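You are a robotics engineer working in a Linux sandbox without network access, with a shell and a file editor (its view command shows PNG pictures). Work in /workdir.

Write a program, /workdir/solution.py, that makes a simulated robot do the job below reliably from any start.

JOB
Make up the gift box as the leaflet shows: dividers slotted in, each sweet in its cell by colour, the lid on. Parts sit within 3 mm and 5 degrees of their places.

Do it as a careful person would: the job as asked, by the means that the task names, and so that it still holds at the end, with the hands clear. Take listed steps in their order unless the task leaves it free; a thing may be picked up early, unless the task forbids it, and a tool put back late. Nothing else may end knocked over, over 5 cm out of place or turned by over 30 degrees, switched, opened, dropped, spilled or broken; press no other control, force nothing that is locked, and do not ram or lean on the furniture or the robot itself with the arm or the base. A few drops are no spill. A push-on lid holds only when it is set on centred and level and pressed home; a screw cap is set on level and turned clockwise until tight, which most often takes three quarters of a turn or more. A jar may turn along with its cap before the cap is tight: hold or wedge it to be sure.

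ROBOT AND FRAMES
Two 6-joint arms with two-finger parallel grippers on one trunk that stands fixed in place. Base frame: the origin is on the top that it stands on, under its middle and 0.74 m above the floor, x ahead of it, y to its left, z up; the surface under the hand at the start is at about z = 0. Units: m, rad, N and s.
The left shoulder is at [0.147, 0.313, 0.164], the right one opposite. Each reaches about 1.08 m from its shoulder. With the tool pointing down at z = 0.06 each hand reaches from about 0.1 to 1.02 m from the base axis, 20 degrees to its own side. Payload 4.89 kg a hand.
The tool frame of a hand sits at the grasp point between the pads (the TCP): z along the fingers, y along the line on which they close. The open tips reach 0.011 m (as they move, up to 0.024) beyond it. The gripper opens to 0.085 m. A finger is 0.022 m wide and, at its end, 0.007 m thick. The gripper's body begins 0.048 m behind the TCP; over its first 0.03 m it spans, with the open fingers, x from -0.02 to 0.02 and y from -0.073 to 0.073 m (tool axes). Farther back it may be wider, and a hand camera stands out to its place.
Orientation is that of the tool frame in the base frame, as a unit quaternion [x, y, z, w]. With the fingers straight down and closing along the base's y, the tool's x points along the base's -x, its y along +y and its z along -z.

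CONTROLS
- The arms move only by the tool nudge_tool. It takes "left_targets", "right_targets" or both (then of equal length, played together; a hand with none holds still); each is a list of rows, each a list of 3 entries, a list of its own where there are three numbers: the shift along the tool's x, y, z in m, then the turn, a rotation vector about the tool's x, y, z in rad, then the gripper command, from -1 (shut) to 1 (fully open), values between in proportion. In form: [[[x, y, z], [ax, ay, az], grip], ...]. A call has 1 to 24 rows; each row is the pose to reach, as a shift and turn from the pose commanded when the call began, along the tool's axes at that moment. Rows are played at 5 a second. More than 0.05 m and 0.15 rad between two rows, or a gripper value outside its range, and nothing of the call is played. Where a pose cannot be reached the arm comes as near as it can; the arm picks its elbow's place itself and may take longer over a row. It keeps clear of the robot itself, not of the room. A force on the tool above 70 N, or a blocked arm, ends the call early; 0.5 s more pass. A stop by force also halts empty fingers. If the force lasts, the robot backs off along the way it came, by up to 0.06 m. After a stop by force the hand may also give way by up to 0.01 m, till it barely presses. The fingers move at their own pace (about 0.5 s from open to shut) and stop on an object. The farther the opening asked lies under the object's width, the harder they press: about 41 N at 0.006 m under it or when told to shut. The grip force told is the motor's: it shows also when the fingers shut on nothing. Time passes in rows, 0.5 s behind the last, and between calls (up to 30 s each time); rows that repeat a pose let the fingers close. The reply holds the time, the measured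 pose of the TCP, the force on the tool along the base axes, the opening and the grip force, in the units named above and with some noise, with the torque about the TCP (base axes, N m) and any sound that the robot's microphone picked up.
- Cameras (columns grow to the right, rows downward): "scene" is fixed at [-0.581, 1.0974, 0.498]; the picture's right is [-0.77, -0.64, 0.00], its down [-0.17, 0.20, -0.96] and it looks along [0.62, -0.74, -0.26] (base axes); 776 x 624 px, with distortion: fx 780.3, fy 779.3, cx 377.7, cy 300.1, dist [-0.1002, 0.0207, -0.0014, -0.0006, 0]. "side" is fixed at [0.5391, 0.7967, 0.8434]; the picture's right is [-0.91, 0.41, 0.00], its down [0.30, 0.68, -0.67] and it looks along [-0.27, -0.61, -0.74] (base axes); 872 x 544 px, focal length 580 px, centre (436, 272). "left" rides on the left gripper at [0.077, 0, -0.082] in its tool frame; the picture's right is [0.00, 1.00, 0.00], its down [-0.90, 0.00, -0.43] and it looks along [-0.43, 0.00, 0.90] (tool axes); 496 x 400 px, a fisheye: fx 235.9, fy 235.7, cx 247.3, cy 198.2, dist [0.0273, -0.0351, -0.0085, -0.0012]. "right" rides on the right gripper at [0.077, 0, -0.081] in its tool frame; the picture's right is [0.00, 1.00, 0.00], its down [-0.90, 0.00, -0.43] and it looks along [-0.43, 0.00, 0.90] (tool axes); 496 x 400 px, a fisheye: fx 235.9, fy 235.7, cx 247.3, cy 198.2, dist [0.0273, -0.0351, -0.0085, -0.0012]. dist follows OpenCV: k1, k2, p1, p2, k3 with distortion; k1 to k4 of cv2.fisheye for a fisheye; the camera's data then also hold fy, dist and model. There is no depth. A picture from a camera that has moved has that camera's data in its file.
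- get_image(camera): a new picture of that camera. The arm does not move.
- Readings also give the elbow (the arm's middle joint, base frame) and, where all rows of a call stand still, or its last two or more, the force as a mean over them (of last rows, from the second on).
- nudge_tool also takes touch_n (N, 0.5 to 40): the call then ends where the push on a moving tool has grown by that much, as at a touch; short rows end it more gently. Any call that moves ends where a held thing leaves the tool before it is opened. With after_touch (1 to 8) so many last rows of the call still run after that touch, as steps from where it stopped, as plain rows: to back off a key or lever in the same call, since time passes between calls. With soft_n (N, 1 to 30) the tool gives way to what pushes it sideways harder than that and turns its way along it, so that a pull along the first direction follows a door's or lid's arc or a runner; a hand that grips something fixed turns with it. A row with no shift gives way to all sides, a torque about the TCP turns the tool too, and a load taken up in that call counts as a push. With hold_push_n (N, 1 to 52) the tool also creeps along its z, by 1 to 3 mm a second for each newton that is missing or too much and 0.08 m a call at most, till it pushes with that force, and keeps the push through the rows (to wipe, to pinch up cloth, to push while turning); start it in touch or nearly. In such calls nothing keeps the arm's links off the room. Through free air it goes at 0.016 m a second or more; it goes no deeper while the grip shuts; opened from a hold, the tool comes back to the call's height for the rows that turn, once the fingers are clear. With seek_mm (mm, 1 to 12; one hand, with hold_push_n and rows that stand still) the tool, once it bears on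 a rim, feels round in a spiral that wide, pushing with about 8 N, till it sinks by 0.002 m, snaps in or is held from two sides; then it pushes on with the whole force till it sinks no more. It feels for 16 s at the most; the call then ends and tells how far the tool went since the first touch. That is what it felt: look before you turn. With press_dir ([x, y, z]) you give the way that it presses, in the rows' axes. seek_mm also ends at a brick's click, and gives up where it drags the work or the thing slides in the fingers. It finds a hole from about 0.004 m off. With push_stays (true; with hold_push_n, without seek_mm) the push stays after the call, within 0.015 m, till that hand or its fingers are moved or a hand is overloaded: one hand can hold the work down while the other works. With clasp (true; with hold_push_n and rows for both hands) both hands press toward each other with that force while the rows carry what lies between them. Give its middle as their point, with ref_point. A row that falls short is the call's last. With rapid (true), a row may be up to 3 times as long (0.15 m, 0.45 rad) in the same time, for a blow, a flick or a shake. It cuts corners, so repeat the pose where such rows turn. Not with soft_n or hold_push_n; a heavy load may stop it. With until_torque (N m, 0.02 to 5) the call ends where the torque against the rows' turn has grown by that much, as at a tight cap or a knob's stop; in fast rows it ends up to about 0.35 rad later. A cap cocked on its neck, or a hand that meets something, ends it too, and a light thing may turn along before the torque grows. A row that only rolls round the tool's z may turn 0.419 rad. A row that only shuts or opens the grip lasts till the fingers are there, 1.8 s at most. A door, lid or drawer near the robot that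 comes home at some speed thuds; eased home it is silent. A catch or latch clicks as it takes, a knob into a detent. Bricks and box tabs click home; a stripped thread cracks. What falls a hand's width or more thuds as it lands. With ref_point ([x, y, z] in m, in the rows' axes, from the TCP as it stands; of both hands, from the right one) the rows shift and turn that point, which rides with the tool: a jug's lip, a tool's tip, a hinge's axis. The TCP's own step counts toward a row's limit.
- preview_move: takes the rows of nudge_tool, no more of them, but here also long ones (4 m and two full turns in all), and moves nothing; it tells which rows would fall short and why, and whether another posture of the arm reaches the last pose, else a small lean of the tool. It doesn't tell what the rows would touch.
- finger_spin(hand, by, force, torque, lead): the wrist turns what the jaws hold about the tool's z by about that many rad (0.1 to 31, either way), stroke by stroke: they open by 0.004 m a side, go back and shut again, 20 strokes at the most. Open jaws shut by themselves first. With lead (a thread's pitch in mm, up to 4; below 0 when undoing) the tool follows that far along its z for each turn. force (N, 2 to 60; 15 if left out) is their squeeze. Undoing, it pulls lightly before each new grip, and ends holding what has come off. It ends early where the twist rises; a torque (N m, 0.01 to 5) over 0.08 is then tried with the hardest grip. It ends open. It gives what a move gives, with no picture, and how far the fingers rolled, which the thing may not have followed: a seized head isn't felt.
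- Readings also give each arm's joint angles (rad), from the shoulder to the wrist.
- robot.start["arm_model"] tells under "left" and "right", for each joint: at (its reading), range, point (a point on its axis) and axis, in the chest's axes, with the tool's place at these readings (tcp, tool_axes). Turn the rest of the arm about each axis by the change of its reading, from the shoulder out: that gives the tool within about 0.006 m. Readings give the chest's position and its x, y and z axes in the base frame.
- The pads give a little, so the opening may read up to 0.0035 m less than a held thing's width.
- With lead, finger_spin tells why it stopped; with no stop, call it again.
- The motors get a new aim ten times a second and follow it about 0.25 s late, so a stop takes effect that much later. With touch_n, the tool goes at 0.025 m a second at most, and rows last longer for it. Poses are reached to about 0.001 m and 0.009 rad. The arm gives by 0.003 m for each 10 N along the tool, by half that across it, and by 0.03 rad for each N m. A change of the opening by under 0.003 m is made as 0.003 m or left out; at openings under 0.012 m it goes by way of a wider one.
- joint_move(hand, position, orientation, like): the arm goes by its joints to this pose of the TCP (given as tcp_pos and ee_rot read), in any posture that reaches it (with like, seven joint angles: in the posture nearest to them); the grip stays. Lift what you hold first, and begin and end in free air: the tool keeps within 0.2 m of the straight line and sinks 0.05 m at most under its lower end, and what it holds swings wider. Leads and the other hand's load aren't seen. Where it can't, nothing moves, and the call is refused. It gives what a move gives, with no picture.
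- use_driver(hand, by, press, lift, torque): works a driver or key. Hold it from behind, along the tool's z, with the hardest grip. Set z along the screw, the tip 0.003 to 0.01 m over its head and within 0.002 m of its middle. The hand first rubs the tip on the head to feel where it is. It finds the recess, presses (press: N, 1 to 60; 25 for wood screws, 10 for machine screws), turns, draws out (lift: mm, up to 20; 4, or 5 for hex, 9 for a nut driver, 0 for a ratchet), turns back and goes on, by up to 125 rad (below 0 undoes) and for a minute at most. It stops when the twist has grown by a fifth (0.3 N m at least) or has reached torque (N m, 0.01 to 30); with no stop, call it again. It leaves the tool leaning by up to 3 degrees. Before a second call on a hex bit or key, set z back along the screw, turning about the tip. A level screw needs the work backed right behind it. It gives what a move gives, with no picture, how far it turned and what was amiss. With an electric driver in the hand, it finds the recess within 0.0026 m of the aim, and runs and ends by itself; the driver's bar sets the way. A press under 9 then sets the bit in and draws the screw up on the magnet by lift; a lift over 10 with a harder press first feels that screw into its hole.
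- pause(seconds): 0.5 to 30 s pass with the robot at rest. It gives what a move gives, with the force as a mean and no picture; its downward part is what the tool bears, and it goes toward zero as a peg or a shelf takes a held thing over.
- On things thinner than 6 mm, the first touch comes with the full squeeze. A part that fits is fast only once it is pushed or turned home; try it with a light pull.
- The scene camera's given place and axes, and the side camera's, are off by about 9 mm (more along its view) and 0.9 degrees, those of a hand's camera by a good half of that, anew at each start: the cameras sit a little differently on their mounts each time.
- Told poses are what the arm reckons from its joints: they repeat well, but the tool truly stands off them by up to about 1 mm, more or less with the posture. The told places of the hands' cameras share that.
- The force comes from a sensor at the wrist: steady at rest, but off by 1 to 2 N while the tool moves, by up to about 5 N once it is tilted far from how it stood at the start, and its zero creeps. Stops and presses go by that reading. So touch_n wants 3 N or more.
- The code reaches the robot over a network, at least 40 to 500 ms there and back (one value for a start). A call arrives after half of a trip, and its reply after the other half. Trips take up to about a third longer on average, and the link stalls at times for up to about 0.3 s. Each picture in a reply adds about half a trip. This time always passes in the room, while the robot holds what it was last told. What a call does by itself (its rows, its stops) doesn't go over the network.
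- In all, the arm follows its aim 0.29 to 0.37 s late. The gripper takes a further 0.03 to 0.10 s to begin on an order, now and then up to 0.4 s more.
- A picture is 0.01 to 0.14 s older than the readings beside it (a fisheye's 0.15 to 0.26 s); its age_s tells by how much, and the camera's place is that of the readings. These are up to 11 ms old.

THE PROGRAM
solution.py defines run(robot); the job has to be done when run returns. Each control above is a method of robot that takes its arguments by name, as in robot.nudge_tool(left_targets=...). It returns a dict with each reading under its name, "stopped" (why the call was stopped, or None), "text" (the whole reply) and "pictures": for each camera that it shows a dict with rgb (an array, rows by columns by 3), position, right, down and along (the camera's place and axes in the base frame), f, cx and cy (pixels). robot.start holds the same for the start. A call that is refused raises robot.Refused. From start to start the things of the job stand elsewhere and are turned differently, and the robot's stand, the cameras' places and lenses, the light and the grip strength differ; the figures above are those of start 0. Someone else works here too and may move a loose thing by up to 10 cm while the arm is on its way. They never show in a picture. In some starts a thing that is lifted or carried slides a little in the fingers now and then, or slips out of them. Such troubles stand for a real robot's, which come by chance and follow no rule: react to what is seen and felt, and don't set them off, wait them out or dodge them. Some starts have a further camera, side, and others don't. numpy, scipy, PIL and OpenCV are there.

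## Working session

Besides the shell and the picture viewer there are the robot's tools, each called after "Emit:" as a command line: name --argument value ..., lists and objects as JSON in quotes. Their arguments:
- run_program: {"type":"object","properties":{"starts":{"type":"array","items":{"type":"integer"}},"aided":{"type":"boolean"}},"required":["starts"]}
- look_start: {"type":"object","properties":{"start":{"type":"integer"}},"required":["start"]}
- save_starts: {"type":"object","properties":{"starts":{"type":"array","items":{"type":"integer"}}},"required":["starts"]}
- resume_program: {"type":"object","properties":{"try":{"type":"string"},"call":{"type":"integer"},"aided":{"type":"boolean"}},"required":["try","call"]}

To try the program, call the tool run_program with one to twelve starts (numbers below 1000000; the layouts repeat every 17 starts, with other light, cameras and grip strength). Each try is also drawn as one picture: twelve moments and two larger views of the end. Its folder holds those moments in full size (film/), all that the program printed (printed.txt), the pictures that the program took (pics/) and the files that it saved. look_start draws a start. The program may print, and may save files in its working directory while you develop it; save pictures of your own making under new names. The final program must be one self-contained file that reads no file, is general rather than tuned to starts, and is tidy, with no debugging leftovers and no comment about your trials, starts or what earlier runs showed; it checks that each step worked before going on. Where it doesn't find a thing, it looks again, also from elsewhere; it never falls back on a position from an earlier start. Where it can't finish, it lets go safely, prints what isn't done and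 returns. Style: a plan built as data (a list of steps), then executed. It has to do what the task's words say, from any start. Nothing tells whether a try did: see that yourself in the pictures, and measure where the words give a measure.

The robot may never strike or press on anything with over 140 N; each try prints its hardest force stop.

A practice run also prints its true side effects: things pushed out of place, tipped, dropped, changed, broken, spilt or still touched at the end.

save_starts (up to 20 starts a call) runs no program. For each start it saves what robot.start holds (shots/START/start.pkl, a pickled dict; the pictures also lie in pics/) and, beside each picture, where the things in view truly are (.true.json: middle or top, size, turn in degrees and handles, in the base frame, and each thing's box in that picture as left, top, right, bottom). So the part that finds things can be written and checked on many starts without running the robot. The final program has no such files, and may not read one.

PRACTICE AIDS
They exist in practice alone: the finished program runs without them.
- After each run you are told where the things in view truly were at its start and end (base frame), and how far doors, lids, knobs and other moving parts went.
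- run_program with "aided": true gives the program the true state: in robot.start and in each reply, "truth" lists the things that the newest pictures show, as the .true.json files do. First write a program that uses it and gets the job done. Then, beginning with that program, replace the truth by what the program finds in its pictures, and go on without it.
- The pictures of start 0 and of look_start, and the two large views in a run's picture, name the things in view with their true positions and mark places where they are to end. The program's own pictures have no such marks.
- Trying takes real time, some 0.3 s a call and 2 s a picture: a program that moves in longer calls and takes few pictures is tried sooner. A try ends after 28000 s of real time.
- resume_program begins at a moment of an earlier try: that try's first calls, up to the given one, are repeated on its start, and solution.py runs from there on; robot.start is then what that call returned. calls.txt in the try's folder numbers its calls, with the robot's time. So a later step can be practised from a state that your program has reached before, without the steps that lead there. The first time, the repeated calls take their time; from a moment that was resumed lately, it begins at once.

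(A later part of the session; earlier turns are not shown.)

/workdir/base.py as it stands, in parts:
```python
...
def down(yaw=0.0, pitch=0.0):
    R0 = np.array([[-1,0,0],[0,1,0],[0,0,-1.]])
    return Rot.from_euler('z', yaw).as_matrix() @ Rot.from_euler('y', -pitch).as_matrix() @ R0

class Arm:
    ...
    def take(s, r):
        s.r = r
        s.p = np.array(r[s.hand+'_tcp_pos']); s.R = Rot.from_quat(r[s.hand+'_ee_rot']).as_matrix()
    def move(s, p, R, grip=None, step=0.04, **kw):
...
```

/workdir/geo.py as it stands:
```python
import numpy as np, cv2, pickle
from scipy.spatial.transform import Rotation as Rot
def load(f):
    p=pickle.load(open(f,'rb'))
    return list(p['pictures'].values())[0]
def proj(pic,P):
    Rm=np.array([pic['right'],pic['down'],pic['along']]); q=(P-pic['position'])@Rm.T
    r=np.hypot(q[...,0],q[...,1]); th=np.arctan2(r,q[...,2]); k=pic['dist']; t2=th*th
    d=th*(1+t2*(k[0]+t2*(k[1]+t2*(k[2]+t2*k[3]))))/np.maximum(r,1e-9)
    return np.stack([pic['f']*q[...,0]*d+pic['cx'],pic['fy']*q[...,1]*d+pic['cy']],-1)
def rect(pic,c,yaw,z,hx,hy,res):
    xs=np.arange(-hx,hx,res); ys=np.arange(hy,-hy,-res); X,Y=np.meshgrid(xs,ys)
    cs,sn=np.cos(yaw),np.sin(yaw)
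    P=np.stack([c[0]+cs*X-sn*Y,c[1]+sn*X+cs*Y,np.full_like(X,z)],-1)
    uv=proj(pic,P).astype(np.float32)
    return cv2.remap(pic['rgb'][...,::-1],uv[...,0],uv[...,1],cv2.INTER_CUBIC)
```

Emit:
run_program --starts '[4]' --aided true

```text
start 4: the program ran to its end; ended at 34 s after 173 calls; force stops 0; side effects: none; picture: runs/004_start4/film.png
truly, at the start (base frame, m): wooden gift box middle [0.327, -0.093, 0.023], turned -86.0 degrees; long divider middle [0.193, -0.391, 0.02], turned -105.0 degrees; short divider middle [0.259, -0.409, 0.02], turned -105.0 degrees; long divider middle [0.226, -0.4, 0.02], turned -105.0 degrees; short divider middle [0.292, -0.418, 0.02], turned -105.0 degrees; pink mochi sweet middle [0.364, 0.168, 0.02], turned -104.0 degrees; green mochi sweet middle [0.311, 0.258, 0.02], turned -67.0 degrees; purple mochi sweet middle [0.203, 0.133, 0.02], turned -30.0 degrees; white mochi sweet middle [0.293, 0.187, 0.02], turned 7.0 degrees; yellow mochi sweet middle [0.239, 0.277, 0.02], turned 44.0 degrees; white mochi sweet middle [0.346, 0.097, 0.02], turned 81.0 degrees; purple mochi sweet middle [0.274, 0.115, 0.02], turned 118.0 degrees; green mochi sweet middle [0.221, 0.205, 0.02], turned 155.0 degrees; pink mochi sweet middle [0.383, 0.24, 0.02], turned -168.0 degrees; clear lid middle [0.564, -0.355, 0.016], turned -173.0 degrees; gift box leaflet middle [0.589, 0.03, 0.133], turned -90.0 degrees
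truly, at the end (base frame, m): wooden gift box middle [0.327, -0.093, 0.023], turned -86.0 degrees; long divider middle [0.193, -0.391, 0.02], turned -105.0 degrees; short divider middle [0.259, -0.409, 0.02], turned -105.0 degrees; long divider middle [0.226, -0.4, 0.02], turned -105.0 degrees; short divider middle [0.292, -0.418, 0.02], turned -105.0 degrees; pink mochi sweet middle [0.364, 0.168, 0.02], turned -104.0 degrees; green mochi sweet middle [0.311, 0.258, 0.02], turned -67.0 degrees; purple mochi sweet middle [0.203, 0.133, 0.02], turned -30.0 degrees; white mochi sweet middle [0.293, 0.187, 0.02], turned 7.0 degrees; yellow mochi sweet middle [0.239, 0.277, 0.02], turned 44.0 degrees; white mochi sweet middle [0.346, 0.097, 0.02], turned 81.0 degrees; purple mochi sweet middle [0.274, 0.115, 0.02], turned 118.0 degrees; green mochi sweet middle [0.221, 0.205, 0.02], turned 155.0 degrees; pink mochi sweet middle [0.383, 0.24, 0.02], turned -168.0 degrees; clear lid middle [0.564, -0.355, 0.016], turned -173.0 degrees; gift box leaflet middle [0.589, 0.03, 0.133], turned -90.0 degrees
ld fall short: row #, # (row #: the arm would meet the robot's body; short by # m and # rad; no clear posture reaches the last pose from here; it does with the tool turned by [#, #, #] rad about the base axes)
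right hand would fall short: row # (row #: the arm would meet the robot's body; short by # m and # rad; no clear posture reaches the last pose from here; it does with the tool turned by [#, #, #] rad about the base axes)
right hand would fall short: row #, # (row #: the arm would meet the robot's body; short by # m and # rad; another posture of the arm reaches the last pose)
every row is in reach
[-0.342, -0.133, 0.0, 1.15, 1.018, 1.571, -0.342] None
L 0 -105 left hand would fall short: row 3, 4 (row 3: the arm would meet the other arm; short by 0.036 m and 0.0 rad; no clear posture reaches the last pose from here; it does with the tool turned by [-0.262, 0.454, 0.0] rad about the base axes)
L 0 75 left hand would fall short: row 3, 4 (row 3: the arm would meet the other arm; short by 0.035 m and 0.0 rad; no clear posture reaches the last pose from here; it does with the tool turned by [-0.262, 0.454, 0.0] rad about the base axes)
[-1.14, -0.131, 0.0, 1.145, 1.016, 1.574, -0.339] None
L -0.8 -105 left hand would fall short: row 3, 4 (row 3: the arm would meet the other arm; short by 0.151 m and 0.0 rad; no clear posture reaches the last pose from here)
L -0.8 75 left hand would fall short: row 3, 4 (row 3: the arm would meet the other arm; short by 0.151 m and 0.0 rad; no clear posture reaches the last pose from here)
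[-1.943, -0.129, 0.0, 1.145, 1.009, 1.567, -0.347] None
L -1.6 -105 left hand would fall short: row 3, 4 (row 3: the arm would meet the other arm; short by 0.107 m and 0.0 rad; no clear posture reaches the last pose from here)
L -1.6 75 left hand would fall short: row 3, 4 (row 3: the arm would meet the other arm; short by 0.124 m and 0.0 rad; no clear posture reaches the last pose from here)
[-2.74, -0.136, 0.0, 1.147, 1.014, 1.573, -0.337] None
L -2.4 -105 left hand would fall short: row 3, 4 (row 3: the arm would meet the robot's body; short by 0.009 m and 0.0 rad; no clear posture reaches the last pose from here; it does with the tool turned by [-0.262, 0.454, 0.0] rad about the base axes)
L -2.4 75 left hand would fall short: row 3, 4 (row 3: the arm would meet the other arm; short by 0.009 m and 0.0 rad; no clear posture reaches the last pose from here; it does with the tool turned by [-0.262, 0.454, 0.0] rad about the base axes)
```

```bash
cd /workdir; cat runs/004_start4/printed.txt | cut -c1-400
```

```text
R [ 0.193 -0.391  0.02 ] -105 cols s=-.07,-.035,0,.035,.07
 -60 B2-132/ 0 | B2-139/ 0 | B2-143/ 0 | B2-139/ 0 | B2-122/ 0
 -45 B2-121/ 0 | B2-132/ 0 | B2-138/ 0 | B2-138/ 0 | B2-125/ 0
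 -30 B2-105/ 0 | B2-118/ 0 | B2-127/ 0 | B2-128/ 0 | B2-118/ 0
 -15 B2- 76/ 0 | B2- 94/ 0 | B2-106/ 0 | B2-109/ 0 | B2-102/ 0
  15 B3- 19/ 0 | B2+ 10/ 0 | B2- 39/ 0 | B2- 63/ 0 | B2- 81/ 0
  30    ok     |    ok     | B2-  7/ 0 | B2- 44/ 0 | B2- 74/ 0
  45    ok     |    ok     | B2-  7/ 0 | B2- 33/ 0 | B2- 54/ 0
  60    ok     |    ok     | B2-  5/ 0 | B2- 33/ 0 | B2- 41/ 0
R [ 0.193 -0.391  0.02 ] 75 cols s=-.07,-.035,0,.035,.07
 -60 B2- 41/ 0 | B2- 33/ 0 | B2-  5/ 0 |    ok     |    ok    
 -45 B2- 54/ 0 | B2- 33/ 0 | B2-  7/ 0 |    ok     |    ok    
 -30 B2- 74/ 0 | B2- 44/ 0 | B2-  7/ 0 |    ok     |    ok    
 -15 B2- 81/ 0 | B2- 63/ 0 | B2- 39/ 0 | B2+ 10/ 0 | B3- 19/ 0
  15 B2-102/ 0 | B2-109/ 0 | B2-106/ 0 | B2- 94/ 0 | B2- 76/ 0
  30 B2-118/ 0 | B2-128/ 0 | B2-127/ 0 | B2-118/ 0 | B2-105/ 0
  45 B2-125/ 0 | B2-138/ 0 | B2-138/ 0 | B2-132/ 0 | B2-121/ 0
  60 B2-122/ 0 | B2-139/ 0 | B2-143/ 0 | B2-138/ 0 | B2-130/ 0
R [ 0.226 -0.4    0.02 ] -105 cols s=-.07,-.035,0,.035,.07
 -60 B2- 97/ 0 | B2-104/ 0 | B2-106/ 0 | B2-100/ 0 | B2- 73/ 0
 -45 B2- 89/ 0 | B2- 99/ 0 | B2-102/ 0 | B2- 99/ 0 | B2- 79/ 0
 -30 B2- 72/ 0 | B2- 85/ 0 | B2- 91/ 0 | B2- 90/ 0 | B2- 75/ 0
 -15 B2- 45/ 0 | B2- 62/ 0 | B2- 72/ 0 | B2- 73/ 0 | B2- 61/ 0
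  15    ok     | B3- 31/ 0 | B2+ 17/ 0 | B2- 38/ 0 | B2- 53/ 0
  30    ok     |    ok     | B3- 25/ 0 | B2- 22/ 0 | B2- 49/ 0
  45    ok     |    ok     |    ok     | B3- 40/ 0 | B2- 33/ 0
  60    ok     |    ok     |    ok     | B3- 38/ 0 | B2-  6/ 0
R [ 0.226 -0.4    0.02 ] 75 cols s=-.07,-.035,0,.035,.07
 -60 B2-  6/ 0 | B3- 35/ 0 |    ok     |    ok     |    ok    
 -45 B2- 33/ 0 | B3- 40/ 0 |    ok     |    ok     |    ok    
 -30 B2- 49/ 0 | B2- 22/ 0 | B3- 25/ 0 |    ok     |    ok    
 -15 B2- 53/ 0 | B2- 38/ 0 | B2+ 17/ 0 | B3- 31/ 0 |    ok    
  15 B2- 61/ 0 | B2- 73/ 0 | B2- 72/ 0 | B2- 62/ 0 | B2- 45/ 0
  30 B2- 76/ 0 | B2- 90/ 0 | B2- 91/ 0 | B2- 85/ 0 | B2- 72/ 0
  45 B2- 79/ 0 | B2- 99/ 0 | B2-102/ 0 | B2- 99/ 0 | B2- 89/ 0
  60 B2- 73/ 0 | B2-100/ 0 | B2-106/ 0 | B2-104/ 0 | B2- 97/ 0
right hand would fall short: row #, # (row #: the arm would meet the robot's body; short by # m and # rad; no clear posture reaches the last pose from here)
right hand would fall short: row #, # (row #: the arm would meet the robot's body; short by # m and # rad; no clear posture reaches the last pose from here; it does with the tool turned by [#, #, #] rad about the base axes)
right hand would fall short: row # (row #: the arm would meet the robot's body; short by # m and # rad; no clear posture reaches the last pose from here; it does with the tool turned by [#, #, #] rad about the base axes)
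right hand would fall short: row #, # (row #: the arm would meet the robot's body; short by # m and # rad; another posture of the arm reaches the last pose)
every row is in reach
[-0.342, -0.133, 0.0, 1.15, 1.018, 1.571, -0.342] None
L 0 -105 left hand would fall short: row 3, 4 (row 3: the arm would meet the other arm; short by 0.036 m and 0.0 rad; no clear posture reaches the last pose from here; it does with the tool turned by [-0.262, 0.454, 0.0] rad about the base axes)
L 0 75 left hand would fall short: row 3, 4 (row 3: the arm would meet the other arm; short by 0.035 m and 0.0 rad; no clear posture reaches the last pose from here; it does with the tool turned by [-0.262, 0.454, 0.0] rad about the base axes)
[-1.14, -0.131, 0.0, 1.145, 1.016, 1.574, -0.339] None
L -0.8 -105 left hand would fall short: row 3, 4 (row 3: the arm would meet the other arm; short by 0.151 m and 0.0 rad; no clear posture reaches the last pose from here)
L -0.8 75 left hand would fall short: row 3, 4 (row 3: the arm would meet the other arm; short by 0.151 m and 0.0 rad; no clear posture reaches the last pose from here)
[-1.943, -0.129, 0.0, 1.145, 1.009, 1.567, -0.347] None
L -1.6 -105 left hand would fall short: row 3, 4 (row 3: the arm would meet the other arm; short by 0.107 m and 0.0 rad; no clear posture reaches the last pose from here)
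L -1.6 75 left hand would fall short: row 3, 4 (row 3: the arm would meet the other arm; short by 0.124 m and 0.0 rad; no clear posture reaches the last pose from here)
[-2.74, -0.136, 0.0, 1.147, 1.014, 1.573, -0.337] None
L -2.4 -105 left hand would fall short: row 3, 4 (row 3: the arm would meet the robot's body; short by 0.009 m and 0.0 rad; no clear posture reaches the last pose from here; it does with the tool turned by [-0.262, 0.454, 0.0] rad about the base axes)
L -2.4 75 left hand would fall short: row 3, 4 (row 3: the arm would meet the other arm; short by 0.009 m and 0.0 rad; no clear posture reaches the last pose from here; it does with the tool turned by [-0.262, 0.454, 0.0] rad about the base axes)
```

```bash
cd /workdir; df -h . | tail -1; cat > logwrap.py <<'E'

# ---- development logging ----
import pickle as _pk, traceback as _tb
class _Log:
    def __init__(s, robot):
        s._r = robot; s.log = []; s.Refused = robot.Refused; s.n = 0
        s.start = robot.start; s._add('start', {}, robot.start)
    def _add(s, name, kw, r):
        q = {k: v for k, v in r.items() if k != 'pictures'}
        q['pictures'] = {c: dict(p, rgb=cv2.imencode('.png', p['rgb'])[1]) for c, p in r.get('pictures', {}).items() if c in ('left', 'right') or name != 'start'}
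        s.log.append((name, kw, q))
    def __getattr__(s, name):
        f = getattr(s._r, name)
        def g(**kw):
            s.n += 1
            try: r = f(**kw)
            except s.Refused as e:
                print('REFUSED', name, e); raise
            s._add(name, kw, r)
            return r
        return g
_run = run
def run(robot):
    global LOG
    LOG = _Log(robot)
    try: _run(LOG)
    finally: _pk.dump(LOG.log, open('log.pkl', 'wb'))
E
cat >> geo.py <<'E'
def loadlog(run):
    import glob
    d=glob.glob(f'/workdir/runs/{run:03d}_*')[0] if isinstance(run,int) else run
    L=pickle.load(open(d+'/log.pkl','rb'))
    for n,kw,r in L:
        for p in r['pictures'].values(): p['rgb']=cv2.imdecode(p['rgb'],1)
    return L
E
cat base.py > solution.py; cat >> solution.py <<'E'
def wrap(a,p): return (a+p/2)%p-p/2
def run(robot):
    T = {}
    for t in robot.start['truth']: T.setdefault(t['name'], []).append(t)
    R = Arm(robot,'right'); L = Arm(robot,'left')
    b = T['wooden gift box'][0]; c = np.array(b['centre']); yw=wrap(np.radians(b['yaw']),np.pi/2)
    def snap(A):
        robot.pause(seconds=0.5); robot.get_image(camera=A.hand)
    L.move([0.42,0.6,0.32], down())
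    for A,sg in ((R,1),(L,-1)):
        A.move([0.35,-0.2*sg,0.33],down()); 
        for y,z,pitch,off in [(0,0.25,-0.4,0),(0,0.12,-0.3,0),(-1,0.12,-0.3,0),(-1,0.08,0,0.02),(0,0.08,0,0.02),(1,0.08,0,0.02),(1,0.12,-0.3,0),(2,0.12,-0.3,0)]:
            a=yw+sg*y*np.pi/2
            A.move([c[0]+off*np.cos(a),c[1]+off*np.sin(a),z],down(a,pitch)); snap(A)
        A.move([c[0],c[1],0.12],down(yw+sg*np.pi/2))
        A.move([c[0],c[1],0.08],down(yw)); snap(A)
        if A is R:
            snap(A); snap(A)
            for d,t in [(0.0003,0),(0.0003,0),(-0.0003,0),(-0.0003,0),(0,0.002),(0,0.002),(0,-0.002),(0,-0.002)]:
                A.take(robot.nudge_tool(right_targets=[[[d,d,0],[0,0,t],1]]*2)); snap(A)
            for g in (0.5,0.1,-0.1,-0.4,-0.8,-1):
                A.take(robot.nudge_tool(right_targets=[[[0,0,0],[0,0,0],g]]*2)); snap(A)
        A.move([0.4,-0.2*sg,0.3],down())
        A.move([0.42,-0.6*sg,0.32], down())
E
cat logwrap.py >> solution.py
```

```text
/dev/vda        252G  1.5G   80G   2% /
```

Emit:
run_program --starts '[0,11]' --aided true

```text
start 0: the program ran to its end; ended at 139 s after 109 calls; force stops 0; side effects: none; picture: runs/005_start0/film.png
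truly, at the start (base frame, m): wooden gift box middle [0.345, 0.048, 0.023], turned 8.0 degrees; long divider middle [0.138, -0.176, 0.02], turned -95.0 degrees; short divider middle [0.206, -0.181, 0.02], turned -95.0 degrees; long divider middle [0.172, -0.178, 0.02], turned -95.0 degrees; short divider middle [0.24, -0.184, 0.02], turned -95.0 degrees; pink mochi sweet middle [0.45, 0.407, 0.02], turned -90.0 degrees; green mochi sweet middle [0.376, 0.48, 0.02], turned -53.0 degrees; purple mochi sweet middle [0.303, 0.332, 0.02], turned -16.0 degrees; white mochi sweet middle [0.376, 0.406, 0.02], turned 21.0 degrees; yellow mochi sweet middle [0.302, 0.48, 0.02], turned 58.0 degrees; white mochi sweet middle [0.451, 0.333, 0.02], turned 95.0 degrees; purple mochi sweet middle [0.377, 0.332, 0.02], turned 132.0 degrees; green mochi sweet middle [0.302, 0.406, 0.02], turned 169.0 degrees; pink mochi sweet middle [0.45, 0.481, 0.02], turned -154.0 degrees; clear lid middle [0.48, -0.245, 0.016], turned 9.0 degrees; gift box leaflet middle [0.625, 0.159, 0.133], turned -89.0 degrees
truly, at the end (base frame, m): wooden gift box middle [0.345, 0.048, 0.023], turned 8.0 degrees; long divider middle [0.138, -0.176, 0.02], turned -95.0 degrees; short divider middle [0.206, -0.181, 0.02], turned -95.0 degrees; long divider middle [0.172, -0.178, 0.02], turned -95.0 degrees; short divider middle [0.24, -0.184, 0.02], turned -95.0 degrees; pink mochi sweet middle [0.45, 0.407, 0.02], turned -90.0 degrees; green mochi sweet middle [0.376, 0.48, 0.02], turned -53.0 degrees; purple mochi sweet middle [0.303, 0.332, 0.02], turned -16.0 degrees; white mochi sweet middle [0.376, 0.406, 0.02], turned 21.0 degrees; yellow mochi sweet middle [0.302, 0.48, 0.02], turned 58.0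 degrees; white mochi sweet middle [0.451, 0.333, 0.02], turned 95.0 degrees; purple mochi sweet middle [0.377, 0.332, 0.02], turned 132.0 degrees; green mochi sweet middle [0.302, 0.406, 0.02], turned 169.0 degrees; pink mochi sweet middle [0.45, 0.481, 0.02], turned -154.0 degrees; clear lid middle [0.48, -0.245, 0.016], turned 9.0 degrees; sweets tray middle [0.376, 0.406, 0.006], turned -90.0 degrees

start 11: the program ran to its end; ended at 132 s after 109 calls; force stops 0; side effects: none; picture: runs/005_start11/film.png
truly, at the start (base frame, m): wooden gift box middle [0.276, -0.052, 0.023], turned -167.0 degrees; long divider middle [0.243, -0.316, 0.02], turned -76.0 degrees; short divider middle [0.309, -0.3, 0.02], turned -76.0 degrees; long divider middle [0.276, -0.308, 0.02], turned -76.0 degrees; short divider middle [0.342, -0.292, 0.02], turned -76.0 degrees; pink mochi sweet middle [0.352, 0.248, 0.02], turned -78.0 degrees; green mochi sweet middle [0.264, 0.304, 0.02], turned -41.0 degrees; purple mochi sweet middle [0.223, 0.144, 0.02], turned -4.0 degrees; white mochi sweet middle [0.279, 0.232, 0.02], turned 33.0 degrees; yellow mochi sweet middle [0.191, 0.289, 0.02], turned 70.0 degrees; white mochi sweet middle [0.368, 0.175, 0.02], turned 107.0 degrees; purple mochi sweet middle [0.295, 0.16, 0.02], turned 144.0 degrees; green mochi sweet middle [0.207, 0.216, 0.02], turned -179.0 degrees; pink mochi sweet middle [0.336, 0.32, 0.02], turned -142.0 degrees; clear lid middle [0.569, -0.293, 0.016], turned 9.0 degrees; gift box leaflet middle [0.584, 0.081, 0.133], turned -85.0 degrees
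truly, at the end (base frame, m): wooden gift box middle [0.276, -0.052, 0.023], turned -167.0 degrees; long divider middle [0.243, -0.316, 0.02], turned -76.0 degrees; short divider middle [0.309, -0.3, 0.02], turned -76.0 degrees; long divider middle [0.276, -0.308, 0.02], turned -76.0 degrees; short divider middle [0.342, -0.292, 0.02], turned -76.0 degrees; pink mochi sweet middle [0.352, 0.248, 0.02], turned -78.0 degrees; green mochi sweet middle [0.264, 0.304, 0.02], turned -41.0 degrees; purple mochi sweet middle [0.223, 0.144, 0.02], turned -4.0 degrees; white mochi sweet middle [0.279, 0.232, 0.02], turned 33.0 degrees; yellow mochi sweet middle [0.191, 0.289, 0.02], turned 70.0 degrees; white mochi sweet middle [0.368, 0.175, 0.02], turned 107.0 degrees; purple mochi sweet middle [0.295, 0.16, 0.02], turned 144.0 degrees; green mochi sweet middle [0.207, 0.216, 0.02], turned -179.0 degrees; pink mochi sweet middle [0.336, 0.32, 0.02], turned -142.0 degrees; clear lid middle [0.569, -0.293, 0.016], turned 9.0 degrees
```

```bash
cd /workdir; python3 -c "
from geo import *
np.set_printoptions(precision=4,suppress=True,linewidth=200)
L=loadlog('runs/005_start0')
last=L[0][2]
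for i,(n,kw,r) in enumerate(L):
    if n=='get_image':
        h=kw['camera']; p=r['pictures'][h]
        Rt=Rot.from_quat(last[h+'_ee_rot']).as_matrix(); Rc=np.array([p['right'],p['down'],p['along']]).T
        print(i,h,np.array(last[h+'_tcp_pos']),Rt.T@(p['position']-last[h+'_tcp_pos']),Rt.T@p['along'],p['position'],p['right'],last[h+'_width'],np.array(last[h+'_wrist_force']),last[h+'_joint angles'][6])
    else: last=r
"
```

```text
5 right [0.3452 0.0472 0.2501] [ 0.076   0.0004 -0.0809] [-0.4299  0.0001  0.9029] [0.307  0.0425 0.3542] [-0.138   0.9904 -0.0023] 0.0853 [ 0.3  0.2 -0.5] 0.51
8 right [0.3445 0.0476 0.1202] [ 0.076   0.0002 -0.0803] [-0.4319  0.0002  0.9019] [0.2961 0.0406 0.2194] [-0.1419  0.9898  0.0033] 0.0853 [ 0.3  0.9 -0.4] 0.541
11 right [0.3452 0.0481 0.1199] [ 0.0769  0.0005 -0.0803] [-0.4302 -0.0004  0.9027] [0.3392 0.0976 0.2193] [ 0.9903  0.1383 -0.005 ] 0.0853 [ 1.   0.2 -1.1] 2.108
14 right [0.3473 0.0283 0.0802] [ 0.0772  0.001  -0.0807] [-0.4302 -0.0014  0.9027] [0.3368 0.1047 0.161 ] [0.9902 0.1397 0.0063] 0.0853 [0.5 0.5 0.1] 2.178
17 right [0.3655 0.0508 0.0797] [ 0.0764  0.0002 -0.0803] [-0.4311 -0.0001  0.9023] [0.29   0.0405 0.1602] [-0.138   0.9904 -0.0001] 0.0853 [0.3 0.2 0.2] 0.616
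20 right [0.3419 0.0674 0.0801] [ 0.0766 -0.001  -0.0805] [-0.4295 -0.0001  0.9031] [ 0.3528 -0.0083  0.1607] [-0.9911 -0.1328 -0.0022] 0.0853 [1.3 0.  0.3] -0.897
23 right [0.3451 0.0478 0.1204] [ 0.0763 -0.001  -0.0806] [-0.4294 -0.0015  0.9032] [ 0.3533 -0.0012  0.2197] [-0.99   -0.1411  0.0008] 0.0853 [0.2 0.9 0.5] -0.817
26 right [0.3453 0.0482 0.1194] [ 0.0772 -0.0003 -0.0803] [-0.4306  0.0006  0.9025] [0.3949 0.0565 0.2188] [ 0.1414 -0.9899  0.0099] 0.0853 [0.2 0.4 0.7] -2.44
30 right [0.3448 0.0479 0.08  ] [ 0.0759  0.0003 -0.0803] [-0.4296 -0.0002  0.903 ] [0.2696 0.0378 0.1603] [-0.1366  0.9906  0.0003] 0.0853 [1.1 0.1 0.5] 0.639
32 right [0.3448 0.0479 0.08  ] [ 0.0759  0.0003 -0.0803] [-0.4296 -0.0002  0.903 ] [0.2696 0.0378 0.1603] [-0.1366  0.9906  0.0003] 0.0853 [0.9 0.2 0.2] 0.639
34 right [0.3448 0.0479 0.08  ] [ 0.0759  0.0003 -0.0803] [-0.4296 -0.0002  0.903 ] [0.2696 0.0378 0.1603] [-0.1366  0.9906  0.0003] 0.0853 [1.  0.5 0.2] 0.639
37 right [0.3448 0.0479 0.08  ] [ 0.0759  0.0003 -0.0803] [-0.4296 -0.0002  0.903 ] [0.2696 0.0378 0.1603] [-0.1366  0.9906  0.0003] 0.0853 [1.  0.3 0.2] 0.639
40 right [0.3443 0.0489 0.0803] [ 0.0762  0.0004 -0.0801] [-0.4297 -0.      0.903 ] [0.2688 0.0388 0.1604] [-0.1366  0.9906  0.0004] 0.0853 [0.5 0.7 0.2] 0.641
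43 right [0.3443 0.0489 0.0803] [ 0.0762  0.0004 -0.0801] [-0.4297 -0.0001  0.903 ] [0.2688 0.0388 0.1604] [-0.1366  0.9906  0.0004] 0.0853 [0.7 0.7 0.2] 0.641
46 right [0.3452 0.0479 0.0799] [ 0.0762  0.0005 -0.0806] [-0.4295 -0.0003  0.903 ] [0.2697 0.0379 0.1605] [-0.1366  0.9906  0.0002] 0.0853 [ 0.8  0.3 -0.3] 0.639
49 right [0.3452 0.0479 0.08  ] [ 0.0763  0.0005 -0.0805] [-0.4295 -0.0003  0.903 ] [0.2696 0.0379 0.1605] [-0.1367  0.9906  0.0002] 0.0853 [ 0.7  0.6 -0.1] 0.639
52 right [0.3452 0.0479 0.08  ] [ 0.0762  0.0005 -0.0805] [-0.4295 -0.0003  0.903 ] [0.2697 0.0379 0.1605] [-0.1366  0.9906  0.0002] 0.0853 [0.9 0.5 0. ] 0.639
55 right [0.3452 0.0479 0.08  ] [ 0.0762  0.0005 -0.0805] [-0.4295 -0.0003  0.903 ] [0.2697 0.0379 0.1605] [-0.1366  0.9906  0.0002] 0.0853 [0.6 0.3 0. ] 0.639
58 right [0.3452 0.0479 0.08  ] [ 0.0762  0.0005 -0.0805] [-0.4295 -0.0003  0.903 ] [0.2697 0.0379 0.1605] [-0.1366  0.9906  0.0002] 0.0853 [ 0.8  0.6 -0.1] 0.639
61 right [0.3452 0.0478 0.08  ] [ 0.0761  0.0006 -0.0805] [-0.4295 -0.0003  0.903 ] [0.2697 0.0379 0.1605] [-0.1366  0.9906  0.0002] 0.0639 [0.6 0.4 0.5] 0.639
64 right [0.3452 0.0479 0.08  ] [ 0.0762  0.0005 -0.0805] [-0.4295 -0.0003  0.903 ] [0.2697 0.0379 0.1605] [-0.1366  0.9906  0.0002] 0.0471 [0.5 0.7 0.1] 0.639
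67 right [0.3452 0.0479 0.08  ] [ 0.0762  0.0005 -0.0805] [-0.4295 -0.0003  0.903 ] [0.2697 0.0379 0.1605] [-0.1366  0.9906  0.0002] 0.0381 [0.6 0.7 0.1] 0.639
70 right [0.3452 0.0479 0.08  ] [ 0.0762  0.0005 -0.0805] [-0.4295 -0.0003  0.903 ] [0.2697 0.0379 0.1605] [-0.1366  0.9906  0.0002] 0.0251 [ 0.7  0.6 -0.1] 0.639
73 right [0.3452 0.0479 0.08  ] [ 0.0762  0.0005 -0.0805] [-0.4295 -0.0003  0.903 ] [0.2697 0.0379 0.1605] [-0.1366  0.9906  0.0002] 0.0084 [0.6 0.6 0.1] 0.639
76 right [0.3452 0.0479 0.08  ] [ 0.0763  0.0005 -0.0805] [-0.4295 -0.0003  0.903 ] [0.2696 0.0379 0.1605] [-0.1366  0.9906  0.0002] 0.0 [ 0.7  0.8 -0.1] 0.639
82 left [0.3454 0.048  0.2507] [ 0.0774  0.001  -0.0811] [-0.4291 -0.0003  0.9032] [0.3064 0.0435 0.3557] [-0.1432  0.9897 -0.0016] 0.0853 [-1.  -0.4  1.2] 0.599
85 left [0.3455 0.0474 0.1198] [ 0.0777  0.0008 -0.0816] [-0.4294 -0.0001  0.9031] [0.2953 0.0416 0.2205] [-0.1388  0.9904 -0.004 ] 0.0853 [-1.3 -0.8  1.6] 0.644
88 left [0.345  0.0485 0.1207] [ 0.076   0.0006 -0.0816] [-0.4305 -0.0001  0.9026] [0.3518 0.0005 0.2211] [-0.9901 -0.1402  0.0054] 0.0853 [ 0.3 -0.7 -0.4] 2.227
91 left [0.3419 0.0678 0.0798] [ 0.0761  0.0006 -0.0814] [-0.4308 -0.0013  0.9025] [ 0.3517 -0.0077  0.1612] [-0.9902 -0.1394 -0.0041] 0.0853 [-0.5 -0.2  1.4] 2.307
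94 left [0.3653 0.0511 0.0797] [ 0.0778  0.0007 -0.0812] [-0.431   0.0001  0.9023] [0.2881 0.0411 0.1609] [-0.1373  0.9905  0.0002] 0.0853 [0.1 0.1 0.3] 0.735
97 left [0.3474 0.0278 0.0805] [ 0.0781 -0.001  -0.0808] [-0.4306 -0.0002  0.9025] [0.3346 0.1046 0.1615] [0.9892 0.1471 0.0033] 0.0853 [ 0.  -0.3  0.6] -0.761
100 left [0.3455 0.0486 0.1198] [ 0.0776 -0.0011 -0.081 ] [-0.4307  0.0014  0.9025] [0.3382 0.0981 0.2202] [ 0.9914  0.1309 -0.0018] 0.0853 [0.  0.2 1.6] -0.689
103 left [0.3448 0.0474 0.12  ] [ 0.076  -0.0006 -0.0813] [-0.4299 -0.0013  0.9029] [0.3925 0.0556 0.2202] [ 0.144  -0.9895  0.0046] 0.0853 [ 1.1  1.  -0.7] -2.269
107 left [0.3452 0.048  0.0806] [ 0.0777  0.0012 -0.081 ] [-0.4307  0.0004  0.9026] [0.2684 0.0387 0.1619] [-0.1387  0.9903 -0.0028] 0.0853 [ 0.2 -0.4  1.4] 0.763
```

```bash
cd /workdir; cat > fit0.py <<'E'
from geo import *
from scipy.ndimage import map_coordinates, gaussian_filter
from scipy.optimize import least_squares
import sys
np.set_printoptions(precision=4,suppress=True,linewidth=200)
class V:
    def __init__(s,pic,rd,h,usetcp=False):
        s.pic=pic; R=np.array([pic['right'],pic['down'],pic['along']]).T; u,_,vt=np.linalg.svd(R); s.R=u@vt; s.p=np.array(pic['position'])
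        a=0.4448
        M=np.array([[0,1,0],[-np.cos(a),0,-np.sin(a)],[-np.sin(a),0,np.cos(a)]]).T
        s.Rt=s.R@M.T
        if usetcp: s.p=np.array(rd[h+'_tcp_pos'])+s.Rt@[0.077,0,-0.081]
        s.g=gaussian_filter(pic['rgb'].astype(float)@[0.3,0.5,0.2],0.6)
        s.dark=cv2.erode(s.g,np.ones((7,7)))
    def proj(s,P,m):
        R=s.R@Rot.from_rotvec(m[:3]).as_matrix(); p=s.p+s.Rt@m[3:6]
        q=(P-p)@R; pic=s.pic
        r=np.hypot(q[...,0],q[...,1]); th=np.arctan2(r,q[...,2]); k=pic['dist']; t2=th*th
        d=th*(1+t2*(k[0]+t2*(k[1]+t2*(k[2]+t2*k[3]))))/np.maximum(r,1e-9)
        return np.stack([pic['f']*q[...,0]*d+pic['cx'],pic['fy']*q[...,1]*d+pic['cy']],-1)
def model(g):
    ox,oy,ix,iy,fl,gx,gy,gw,H=g
    P=[];T=[];N=[];K=[]
    for ax in (0,1):
        o,i=(ox,ix) if ax==0 else (oy,iy)
        L,gp=(0.091,gy) if ax==0 else (0.103,gx)
        g0=0.031 if ax==0 else 0.035
        for sg in (1,-1):
            n=np.zeros(3); n[ax]=sg; t=np.zeros(3); t[1-ax]=1
            for s in np.arange(-L+0.007,L-0.005,0.004):
                P.append(n*o+t*s+[0,0,H]);T.append(t);N.append(-n);K.append(0)
                if abs(abs(s)-g0)>0.006:
                    P.append(n*i+t*s+[0,0,H]);T.append(t);N.append(n);K.append(1)
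                    P.append(n*i+t*s+[0,0,fl]);T.append(t);N.append(-n);K.append(2)
            for q in (1,-1):
                for e in (1,-1):
                    for z in np.arange(0.012,0.043,0.005):
                        P.append(n*i+t*(q*gp+e*gw/2)+[0,0,z]);T.append([0,0,1]);N.append(t*e);K.append(3)
    return np.array(P),np.array(T,float),np.array(N),np.array(K)
def place(b,P,vec=False):
    R=Rot.from_euler('z',b[2]).as_matrix()
    return P@R.T+(0 if vec else np.array([b[0],b[1],0]))
def match(v,m,b,g,rng):
    P,T,N,K=model(g); P=place(b,P);T=place(b,T,1);N=place(b,N,1)
    uv=v.proj(P,m); t=v.proj(P+1e-4*T,m)-uv; t/=np.linalg.norm(t,axis=1)[:,None]
    n=np.stack([-t[:,1],t[:,0]],1); n*=np.sign(((v.proj(P+1e-4*N,m)-uv)*n).sum(1))[:,None]
    o=np.arange(-rng-1,rng+1.01,0.25)
    prof=0
    for a in (-1,0,1):
        S=uv[:,None]+o[None,:,None]*n[:,None]+a*t[:,None]
        prof=prof+map_coordinates(v.g,[S[...,1],S[...,0]],order=3,mode='nearest')/3
    d=(prof[:,4:]-prof[:,:-4]); oo=o[2:-2]
    k=np.clip(d.argmax(1),1,len(oo)-2); i=np.arange(len(k))
    a,bb,c=d[i,k-1],d[i,k],d[i,k+1]
    off=oo[k]+0.25*0.5*(a-c)/np.minimum(a-2*bb+c,-1e-6)
    ok=(bb>3)&(bb>=a)&(bb>=c)&(uv[:,0]>5)&(uv[:,0]<490)&(uv[:,1]>5)&(uv[:,1]<395)&(map_coordinates(v.dark,[uv[:,1],uv[:,0]],order=0)>45)
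    return ok,uv+off[:,None]*n,n,K
G0=np.array([0.111,0.099,0.103,0.091,0.004,0.035,0.031,0.0055,0.046])
def bundle(vs,b,free,verbose=True):
    m=np.zeros(6); g=G0.copy()
    for it,rng in enumerate((12,8,4,2.5,2,1.5)):
        M=[match(v,m,b,g,rng) for v in vs]
        fr=free if it>2 else []
        def res(x):
            gg=g.copy(); gg[fr]=x[9:]
            P=place(x[6:9],model(gg)[0])
            return np.concatenate([((v.proj(P[ok],x[:6])-q[ok])*n[ok]).sum(1) for v,(ok,q,n,K) in zip(vs,M)])
        r=least_squares(res,np.r_[m,b,g[fr]],loss='cauchy',f_scale=max(rng/4,0.4),x_scale=1e-3)
        m,b=r.x[:6],r.x[6:9]; g[fr]=r.x[9:]
    print('mount',m,'box',b[:2],np.degrees(b[2]),'mad',np.median(abs(r.fun)),len(r.fun)); print(g*1000)
    for v,(ok,q,n,K) in zip(vs,M):
        P0=model(g)[0]
        f=lambda x:((v.proj(place(x,P0[ok])+[0,0,x[3]],m)-q[ok])*n[ok]).sum(1)
        r=least_squares(f,np.r_[b,0],loss='cauchy',f_scale=0.4,x_scale=1e-3)
        if verbose: print('   ',(r.x-np.r_[b,0])*1000,ok.sum(),np.median(abs(r.fun)).round(3),[np.median(r.fun[K[ok]==k]).round(2) for k in range(4)])
    return m,b,g
if __name__=='__main__':
  for run,b in (('runs/005_start0',[0.345,0.048,np.radians(8)]),('runs/005_start11',[0.276,-0.052,np.radians(13)])):
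    L=loadlog(run)
    for h,lo,hi in (('right',0,31),('left',80,200)):
      for usetcp in (False,True):
        vs=[V(r['pictures'][h],L[i-1][2],h,usetcp) for i,(n,kw,r) in enumerate(L) if n=='get_image' and lo<i<hi]
        print(run,h,usetcp)
        bundle(vs,np.array(b),[2,3,4,5,6,7])
E
time python3 fit0.py
```

```text
runs/005_start0 right False
mount [-0.0048  0.0031  0.007  -0.0018 -0.0026 -0.0036] box [0.3454 0.0488] 8.064269538192764 mad 0.14016898731674554 3916
[111.      99.     102.9875  90.9878   6.3983  35.1053  30.9419   4.7327  46.    ]
    [-0.1517 -0.0744 -0.3725  0.1216] 536 0.151 [np.float64(0.06), np.float64(0.07), np.float64(0.03), np.float64(-0.18)]
    [ 0.0989  0.0787  0.5062 -0.003 ] 429 0.09 [np.float64(0.03), np.float64(0.02), np.float64(-0.01), np.float64(-0.12)]
    [ 0.0096 -0.0467  0.2566 -0.0343] 439 0.107 [np.float64(0.0), np.float64(0.03), np.float64(0.05), np.float64(0.09)]
    [0.0785 0.069  0.0253 0.2129] 424 0.088 [np.float64(0.0), np.float64(-0.02), np.float64(0.02), np.float64(-0.59)]
    [-0.1006  0.0317 -0.0401 -0.0513] 389 0.082 [np.float64(0.01), np.float64(0.02), np.float64(0.02), np.float64(0.07)]
    [ 0.1137 -0.0409 -0.1158 -0.1098] 431 0.087 [np.float64(-0.01), np.float64(0.0), np.float64(0.04), np.float64(0.13)]
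    [ 0.1176 -0.0067  0.3035  0.069 ] 404 0.115 [np.float64(-0.0), np.float64(-0.0), np.float64(-0.0), np.float64(nan)]
    [-0.2481 -0.1143 -0.2314  0.0121] 436 0.104 [np.float64(-0.0), np.float64(0.04), np.float64(0.05), np.float64(-0.03)]
    [-0.0049  0.0437  0.2778 -0.1557] 428 0.094 [np.float64(0.01), np.float64(-0.01), np.float64(-0.05), np.float64(-0.04)]
runs/005_start0 right True
mount [-0.0055  0.0032  0.007  -0.0019 -0.0027 -0.003 ] box [0.3447 0.0484] 8.06187055390805 mad 0.13825604524282137 3925
[111.      99.     103.0218  90.989    6.3895  35.146   30.9859   4.6576  46.    ]
    [-0.1712 -0.2452 -0.348   0.0445] 538 0.148 [np.float64(0.07), np.float64(0.08), np.float64(0.02), np.float64(-0.18)]
    [0.0157 0.0091 0.5763 0.2649] 430 0.091 [np.float64(0.04), np.float64(0.03), np.float64(-0.02), np.float64(-0.15)]
    [0.2454 0.0538 0.2502 0.1011] 440 0.11 [np.float64(0.02), np.float64(0.05), np.float64(0.04), np.float64(0.11)]
    [-0.0359 -0.0535  0.061  -0.0774] 425 0.086 [np.float64(0.01), np.float64(-0.0), np.float64(-0.01), np.float64(-0.34)]
    [ 0.1688  0.0649  0.0794 -0.0217] 390 0.08 [np.float64(0.02), np.float64(0.02), np.float64(0.01), np.float64(0.01)]
    [ 0.0023  0.124  -0.0611 -0.0801] 432 0.093 [np.float64(0.0), np.float64(0.02), np.float64(0.03), np.float64(0.12)]
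    [-0.1588 -0.0903  0.3058  0.1152] 403 0.124 [np.float64(0.01), np.float64(0.0), np.float64(-0.01), np.float64(nan)]
    [ 0.0318  0.0913 -0.2081  0.0296] 439 0.101 [np.float64(0.01), np.float64(0.04), np.float64(0.04), np.float64(-0.07)]
    [-0.0863 -0.0554  0.343   0.0673] 428 0.099 [np.float64(0.02), np.float64(0.02), np.float64(-0.03), np.float64(-0.06)]
runs/005_start0 left False
mount [0.0066 0.0162 0.0035 0.0008 0.0022 0.0006] box [0.344  0.0498] 8.104331382944288 mad 0.13852431506213095 4147
[111.      99.     103.0098  90.9725   6.3302  35.1338  30.9934   4.5867  46.    ]
    [-0.2204 -0.1492 -1.1924 -0.0835] 562 0.162 [np.float64(0.05), np.float64(0.1), np.float64(0.06), np.float64(-0.14)]
    [-0.0279 -0.0519  0.0387  0.1045] 445 0.1 [np.float64(-0.0), np.float64(0.03), np.float64(0.05), np.float64(-0.03)]
    [0.1165 0.0512 0.4903 0.0655] 463 0.134 [np.float64(0.02), np.float64(0.1), np.float64(0.04), np.float64(0.16)]
    [ 0.0306  0.031  -0.3062  0.0843] 475 0.096 [np.float64(0.01), np.float64(0.02), np.float64(-0.01), np.float64(0.09)]
    [-0.0364  0.0195  0.2952  0.0208] 460 0.108 [np.float64(0.04), np.float64(0.03), np.float64(-0.03), np.float64(-0.03)]
    [-0.1031  0.0912  0.4833 -0.1376] 438 0.102 [np.float64(0.0), np.float64(0.0), np.float64(0.01), np.float64(-0.04)]
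    [ 0.0846 -0.1155 -0.5512  0.0337] 407 0.124 [np.float64(0.02), np.float64(-0.0), np.float64(0.0), np.float64(0.75)]
    [ 0.0155 -0.1672  0.5934  0.0061] 447 0.112 [np.float64(0.0), np.float64(0.03), np.float64(0.02), np.float64(-0.03)]
    [ 0.047   0.1272  0.1959 -0.0732] 450 0.109 [np.float64(0.02), np.float64(0.0), np.float64(-0.04), np.float64(0.05)]
runs/005_start0 left True
mount [0.0054 0.0163 0.0002 0.001  0.0021 0.0005] box [0.3449 0.049 ] 8.299030091399953 mad 0.16980172286513387 4146
[111.      99.     103.0294  90.9539   6.3408  35.194   31.028    4.5686  46.    ]
    [-0.2547 -0.1572 -1.2524 -0.0723] 562 0.161 [np.float64(0.06), np.float64(0.09), np.float64(0.07), np.float64(-0.14)]
    [-0.0458  0.0262 -0.0798 -0.3908] 446 0.103 [np.float64(0.0), np.float64(0.03), np.float64(0.06), np.float64(-0.06)]
    [-0.0882 -0.0587  0.3916  0.0051] 463 0.133 [np.float64(0.02), np.float64(0.1), np.float64(0.04), np.float64(0.18)]
    [-0.0719  0.1202 -0.6701 -0.1432] 478 0.116 [np.float64(-0.0), np.float64(-0.0), np.float64(-0.01), np.float64(0.09)]
    [ 0.0302  0.0575 -0.2322 -0.0604] 460 0.125 [np.float64(0.05), np.float64(0.02), np.float64(-0.02), np.float64(-0.05)]
    [ 0.0177 -0.0388  0.1245  0.2128] 436 0.099 [np.float64(-0.01), np.float64(-0.01), np.float64(-0.02), np.float64(-0.3)]
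    [ 0.1686  0.1076 -0.6291  0.0564] 405 0.121 [np.float64(0.02), np.float64(0.01), np.float64(-0.02), np.float64(0.27)]
    [0.0491 0.0079 0.5134 0.2582] 446 0.107 [np.float64(0.01), np.float64(0.03), np.float64(0.01), np.float64(-0.01)]
    [ 0.0454 -0.2821  0.0029  0.1382] 450 0.113 [np.float64(0.03), np.float64(-0.02), np.float64(-0.05), np.float64(0.09)]
runs/005_start11 right False
mount [ 0.0006  0.008   0.0081 -0.0014 -0.0019 -0.0077] box [ 0.2764 -0.0526] 13.579779475033993 mad 0.19833096190608035 4478
[111.      99.     102.8304  90.7746   6.5476  34.9878  30.9373   4.5677  46.    ]
    [ 0.1562 -0.1606  0.1789 -0.0475] 565 0.159 [np.float64(0.03), np.float64(0.09), np.float64(0.06), np.float64(-0.07)]
    [ 0.1333  0.1259  0.405  -0.0182] 470 0.144 [np.float64(0.07), np.float64(0.13), np.float64(0.06), np.float64(-0.16)]
    [-0.003  -0.2043 -0.0848 -0.0647] 503 0.157 [np.float64(0.05), np.float64(0.09), np.float64(0.07), np.float64(-0.09)]
    [ 0.0314  0.0612 -0.0212 -0.1238] 535 0.146 [np.float64(-0.03), np.float64(0.04), np.float64(0.07), np.float64(0.02)]
    [-0.2116 -0.1376  0.479   0.1486] 502 0.142 [np.float64(0.06), np.float64(0.02), np.float64(-0.02), np.float64(-0.02)]
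    [ 0.1344 -0.0374  0.0582 -0.0904] 501 0.168 [np.float64(-0.0), np.float64(0.04), np.float64(0.03), np.float64(-0.0)]
    [-0.257   0.1806  0.4182 -0.1888] 453 0.164 [np.float64(-0.03), np.float64(-0.01), np.float64(0.02), np.float64(0.04)]
    [ 0.0443  0.0514 -0.0438 -0.2119] 476 0.183 [np.float64(0.06), np.float64(0.12), np.float64(0.07), np.float64(-0.14)]
    [-0.1171  0.1073  0.1801  0.0228] 473 0.17 [np.float64(0.01), np.float64(-0.02), np.float64(-0.01), np.float64(0.13)]
runs/005_start11 right True
mount [-0.0013  0.0077  0.0092 -0.0013 -0.0017 -0.0069] box [ 0.2766 -0.0517] 13.518052116219945 mad 0.1817544863911822 4484
[111.      99.     102.8409  90.7828   6.6228  35.0018  30.9821   4.5812  46.    ]
    [-0.1362 -0.2509  0.1062  0.2712] 568 0.162 [np.float64(0.03), np.float64(0.08), np.float64(0.06), np.float64(-0.04)]
    [-0.1314  0.0432  0.2501  0.0267] 464 0.143 [np.float64(0.07), np.float64(0.14), np.float64(0.06), np.float64(-0.11)]
    [ 0.1608  0.0367 -0.261   0.2152] 503 0.16 [np.float64(0.05), np.float64(0.1), np.float64(0.02), np.float64(-0.07)]
    [ 0.067  -0.0458 -0.161   0.0133] 533 0.134 [np.float64(0.0), np.float64(0.04), np.float64(-0.0), np.float64(0.02)]
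    [-0.0118 -0.0771  0.4326 -0.0265] 504 0.151 [np.float64(0.11), np.float64(0.0), np.float64(-0.06), np.float64(0.02)]
    [ 0.1087  0.1082 -0.0995 -0.084 ] 502 0.15 [np.float64(0.02), np.float64(-0.0), np.float64(-0.01), np.float64(0.02)]
    [-0.061  -0.114   0.3865 -0.0396] 455 0.171 [np.float64(-0.01), np.float64(-0.02), np.float64(0.0), np.float64(0.07)]
    [-0.1175  0.1019 -0.084   0.1908] 480 0.174 [np.float64(0.08), np.float64(0.1), np.float64(0.04), np.float64(-0.13)]
    [-0.0222  0.1807  0.1896  0.0696] 475 0.155 [np.float64(0.03), np.float64(-0.04), np.float64(-0.02), np.float64(0.12)]
runs/005_start11 left False
mount [ 0.002   0.0078 -0.0012 -0.002   0.0035  0.0051] box [ 0.2776 -0.0522] 13.527965714530701 mad 0.27893817771099905 4647
[111.      99.     101.7822  89.8317   7.9685  34.7201  30.6335   4.2961  46.    ]
    [-0.363  -0.4066 -0.643   1.5406] 544 0.25 [np.float64(0.14), np.float64(0.48), np.float64(0.13), np.float64(-0.19)]
    [0.1197 0.0098 0.0355 0.2751] 497 0.286 [np.float64(0.11), np.float64(0.31), np.float64(0.27), np.float64(0.12)]
    [-0.1036 -0.006   0.3218  0.2531] 501 0.229 [np.float64(-0.08), np.float64(0.04), np.float64(0.23), np.float64(-0.06)]
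    [-0.0808  0.1527  0.3134 -0.0991] 546 0.207 [np.float64(0.02), np.float64(0.01), np.float64(-0.06), np.float64(0.01)]
    [-0.1204 -0.1589 -0.7599 -0.1508] 484 0.209 [np.float64(0.13), np.float64(0.05), np.float64(-0.01), np.float64(-0.01)]
    [ 0.0843 -0.0199 -0.0866 -0.006 ] 543 0.22 [np.float64(0.14), np.float64(0.12), np.float64(-0.07), np.float64(-0.05)]
    [ 0.0419  0.1843 -0.348   0.0854] 519 0.263 [np.float64(0.05), np.float64(0.13), np.float64(0.08), np.float64(-0.05)]
    [ 0.026   0.0166 -0.4158  0.0474] 486 0.223 [np.float64(0.02), np.float64(0.16), np.float64(0.21), np.float64(0.04)]
    [ 0.0712 -0.1539  0.4025 -0.1974] 527 0.294 [np.float64(0.05), np.float64(0.15), np.float64(0.11), np.float64(0.16)]
runs/005_start11 left True
mount [ 0.0022  0.0082 -0.0017 -0.0021  0.0035  0.0047] box [ 0.2762 -0.0522] 13.556599440102504 mad 0.27969226805039515 4649
[111.      99.     101.8272  89.8848   7.9027  34.6897  30.6818   4.2991  46.    ]
    [-0.3139 -0.2884 -0.6434  1.4744] 545 0.252 [np.float64(0.16), np.float64(0.5), np.float64(0.12), np.float64(-0.18)]
    [ 0.1028 -0.1125  0.0977  0.1303] 497 0.302 [np.float64(0.13), np.float64(0.35), np.float64(0.25), np.float64(0.09)]
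    [-0.0513 -0.0262  0.3965  0.1684] 501 0.237 [np.float64(-0.05), np.float64(0.05), np.float64(0.23), np.float64(-0.05)]
    [-0.0351  0.0118  0.3892 -0.0645] 547 0.211 [np.float64(0.04), np.float64(0.03), np.float64(-0.04), np.float64(0.01)]
    [ 0.1323 -0.032  -0.5827 -0.0671] 484 0.207 [np.float64(0.18), np.float64(0.07), np.float64(-0.02), np.float64(-0.03)]
    [ 0.0034 -0.052   0.0626  0.0435] 545 0.232 [np.float64(0.17), np.float64(0.14), np.float64(-0.07), np.float64(-0.07)]
    [ 0.0245  0.1672 -0.2998  0.1613] 517 0.266 [np.float64(0.08), np.float64(0.15), np.float64(0.1), np.float64(-0.05)]
    [-0.0104  0.0221 -0.3986  0.133 ] 486 0.228 [np.float64(0.05), np.float64(0.18), np.float64(0.22), np.float64(0.05)]
    [-0.1329  0.0318  0.4825 -0.3052] 527 0.308 [np.float64(0.1), np.float64(0.17), np.float64(0.11), np.float64(0.22)]
numpy/_core/fromnumeric.py:3860: RuntimeWarning: Mean of empty slice.
  return _methods._mean(a, axis=axis, dtype=dtype,
numpy/_core/_methods.py:144: RuntimeWarning: invalid value encountered in scalar divide
  ret = ret.dtype.type(ret / rcount)

real	0m17.031s
user	0m27.693s
sys	0m0.112s
```

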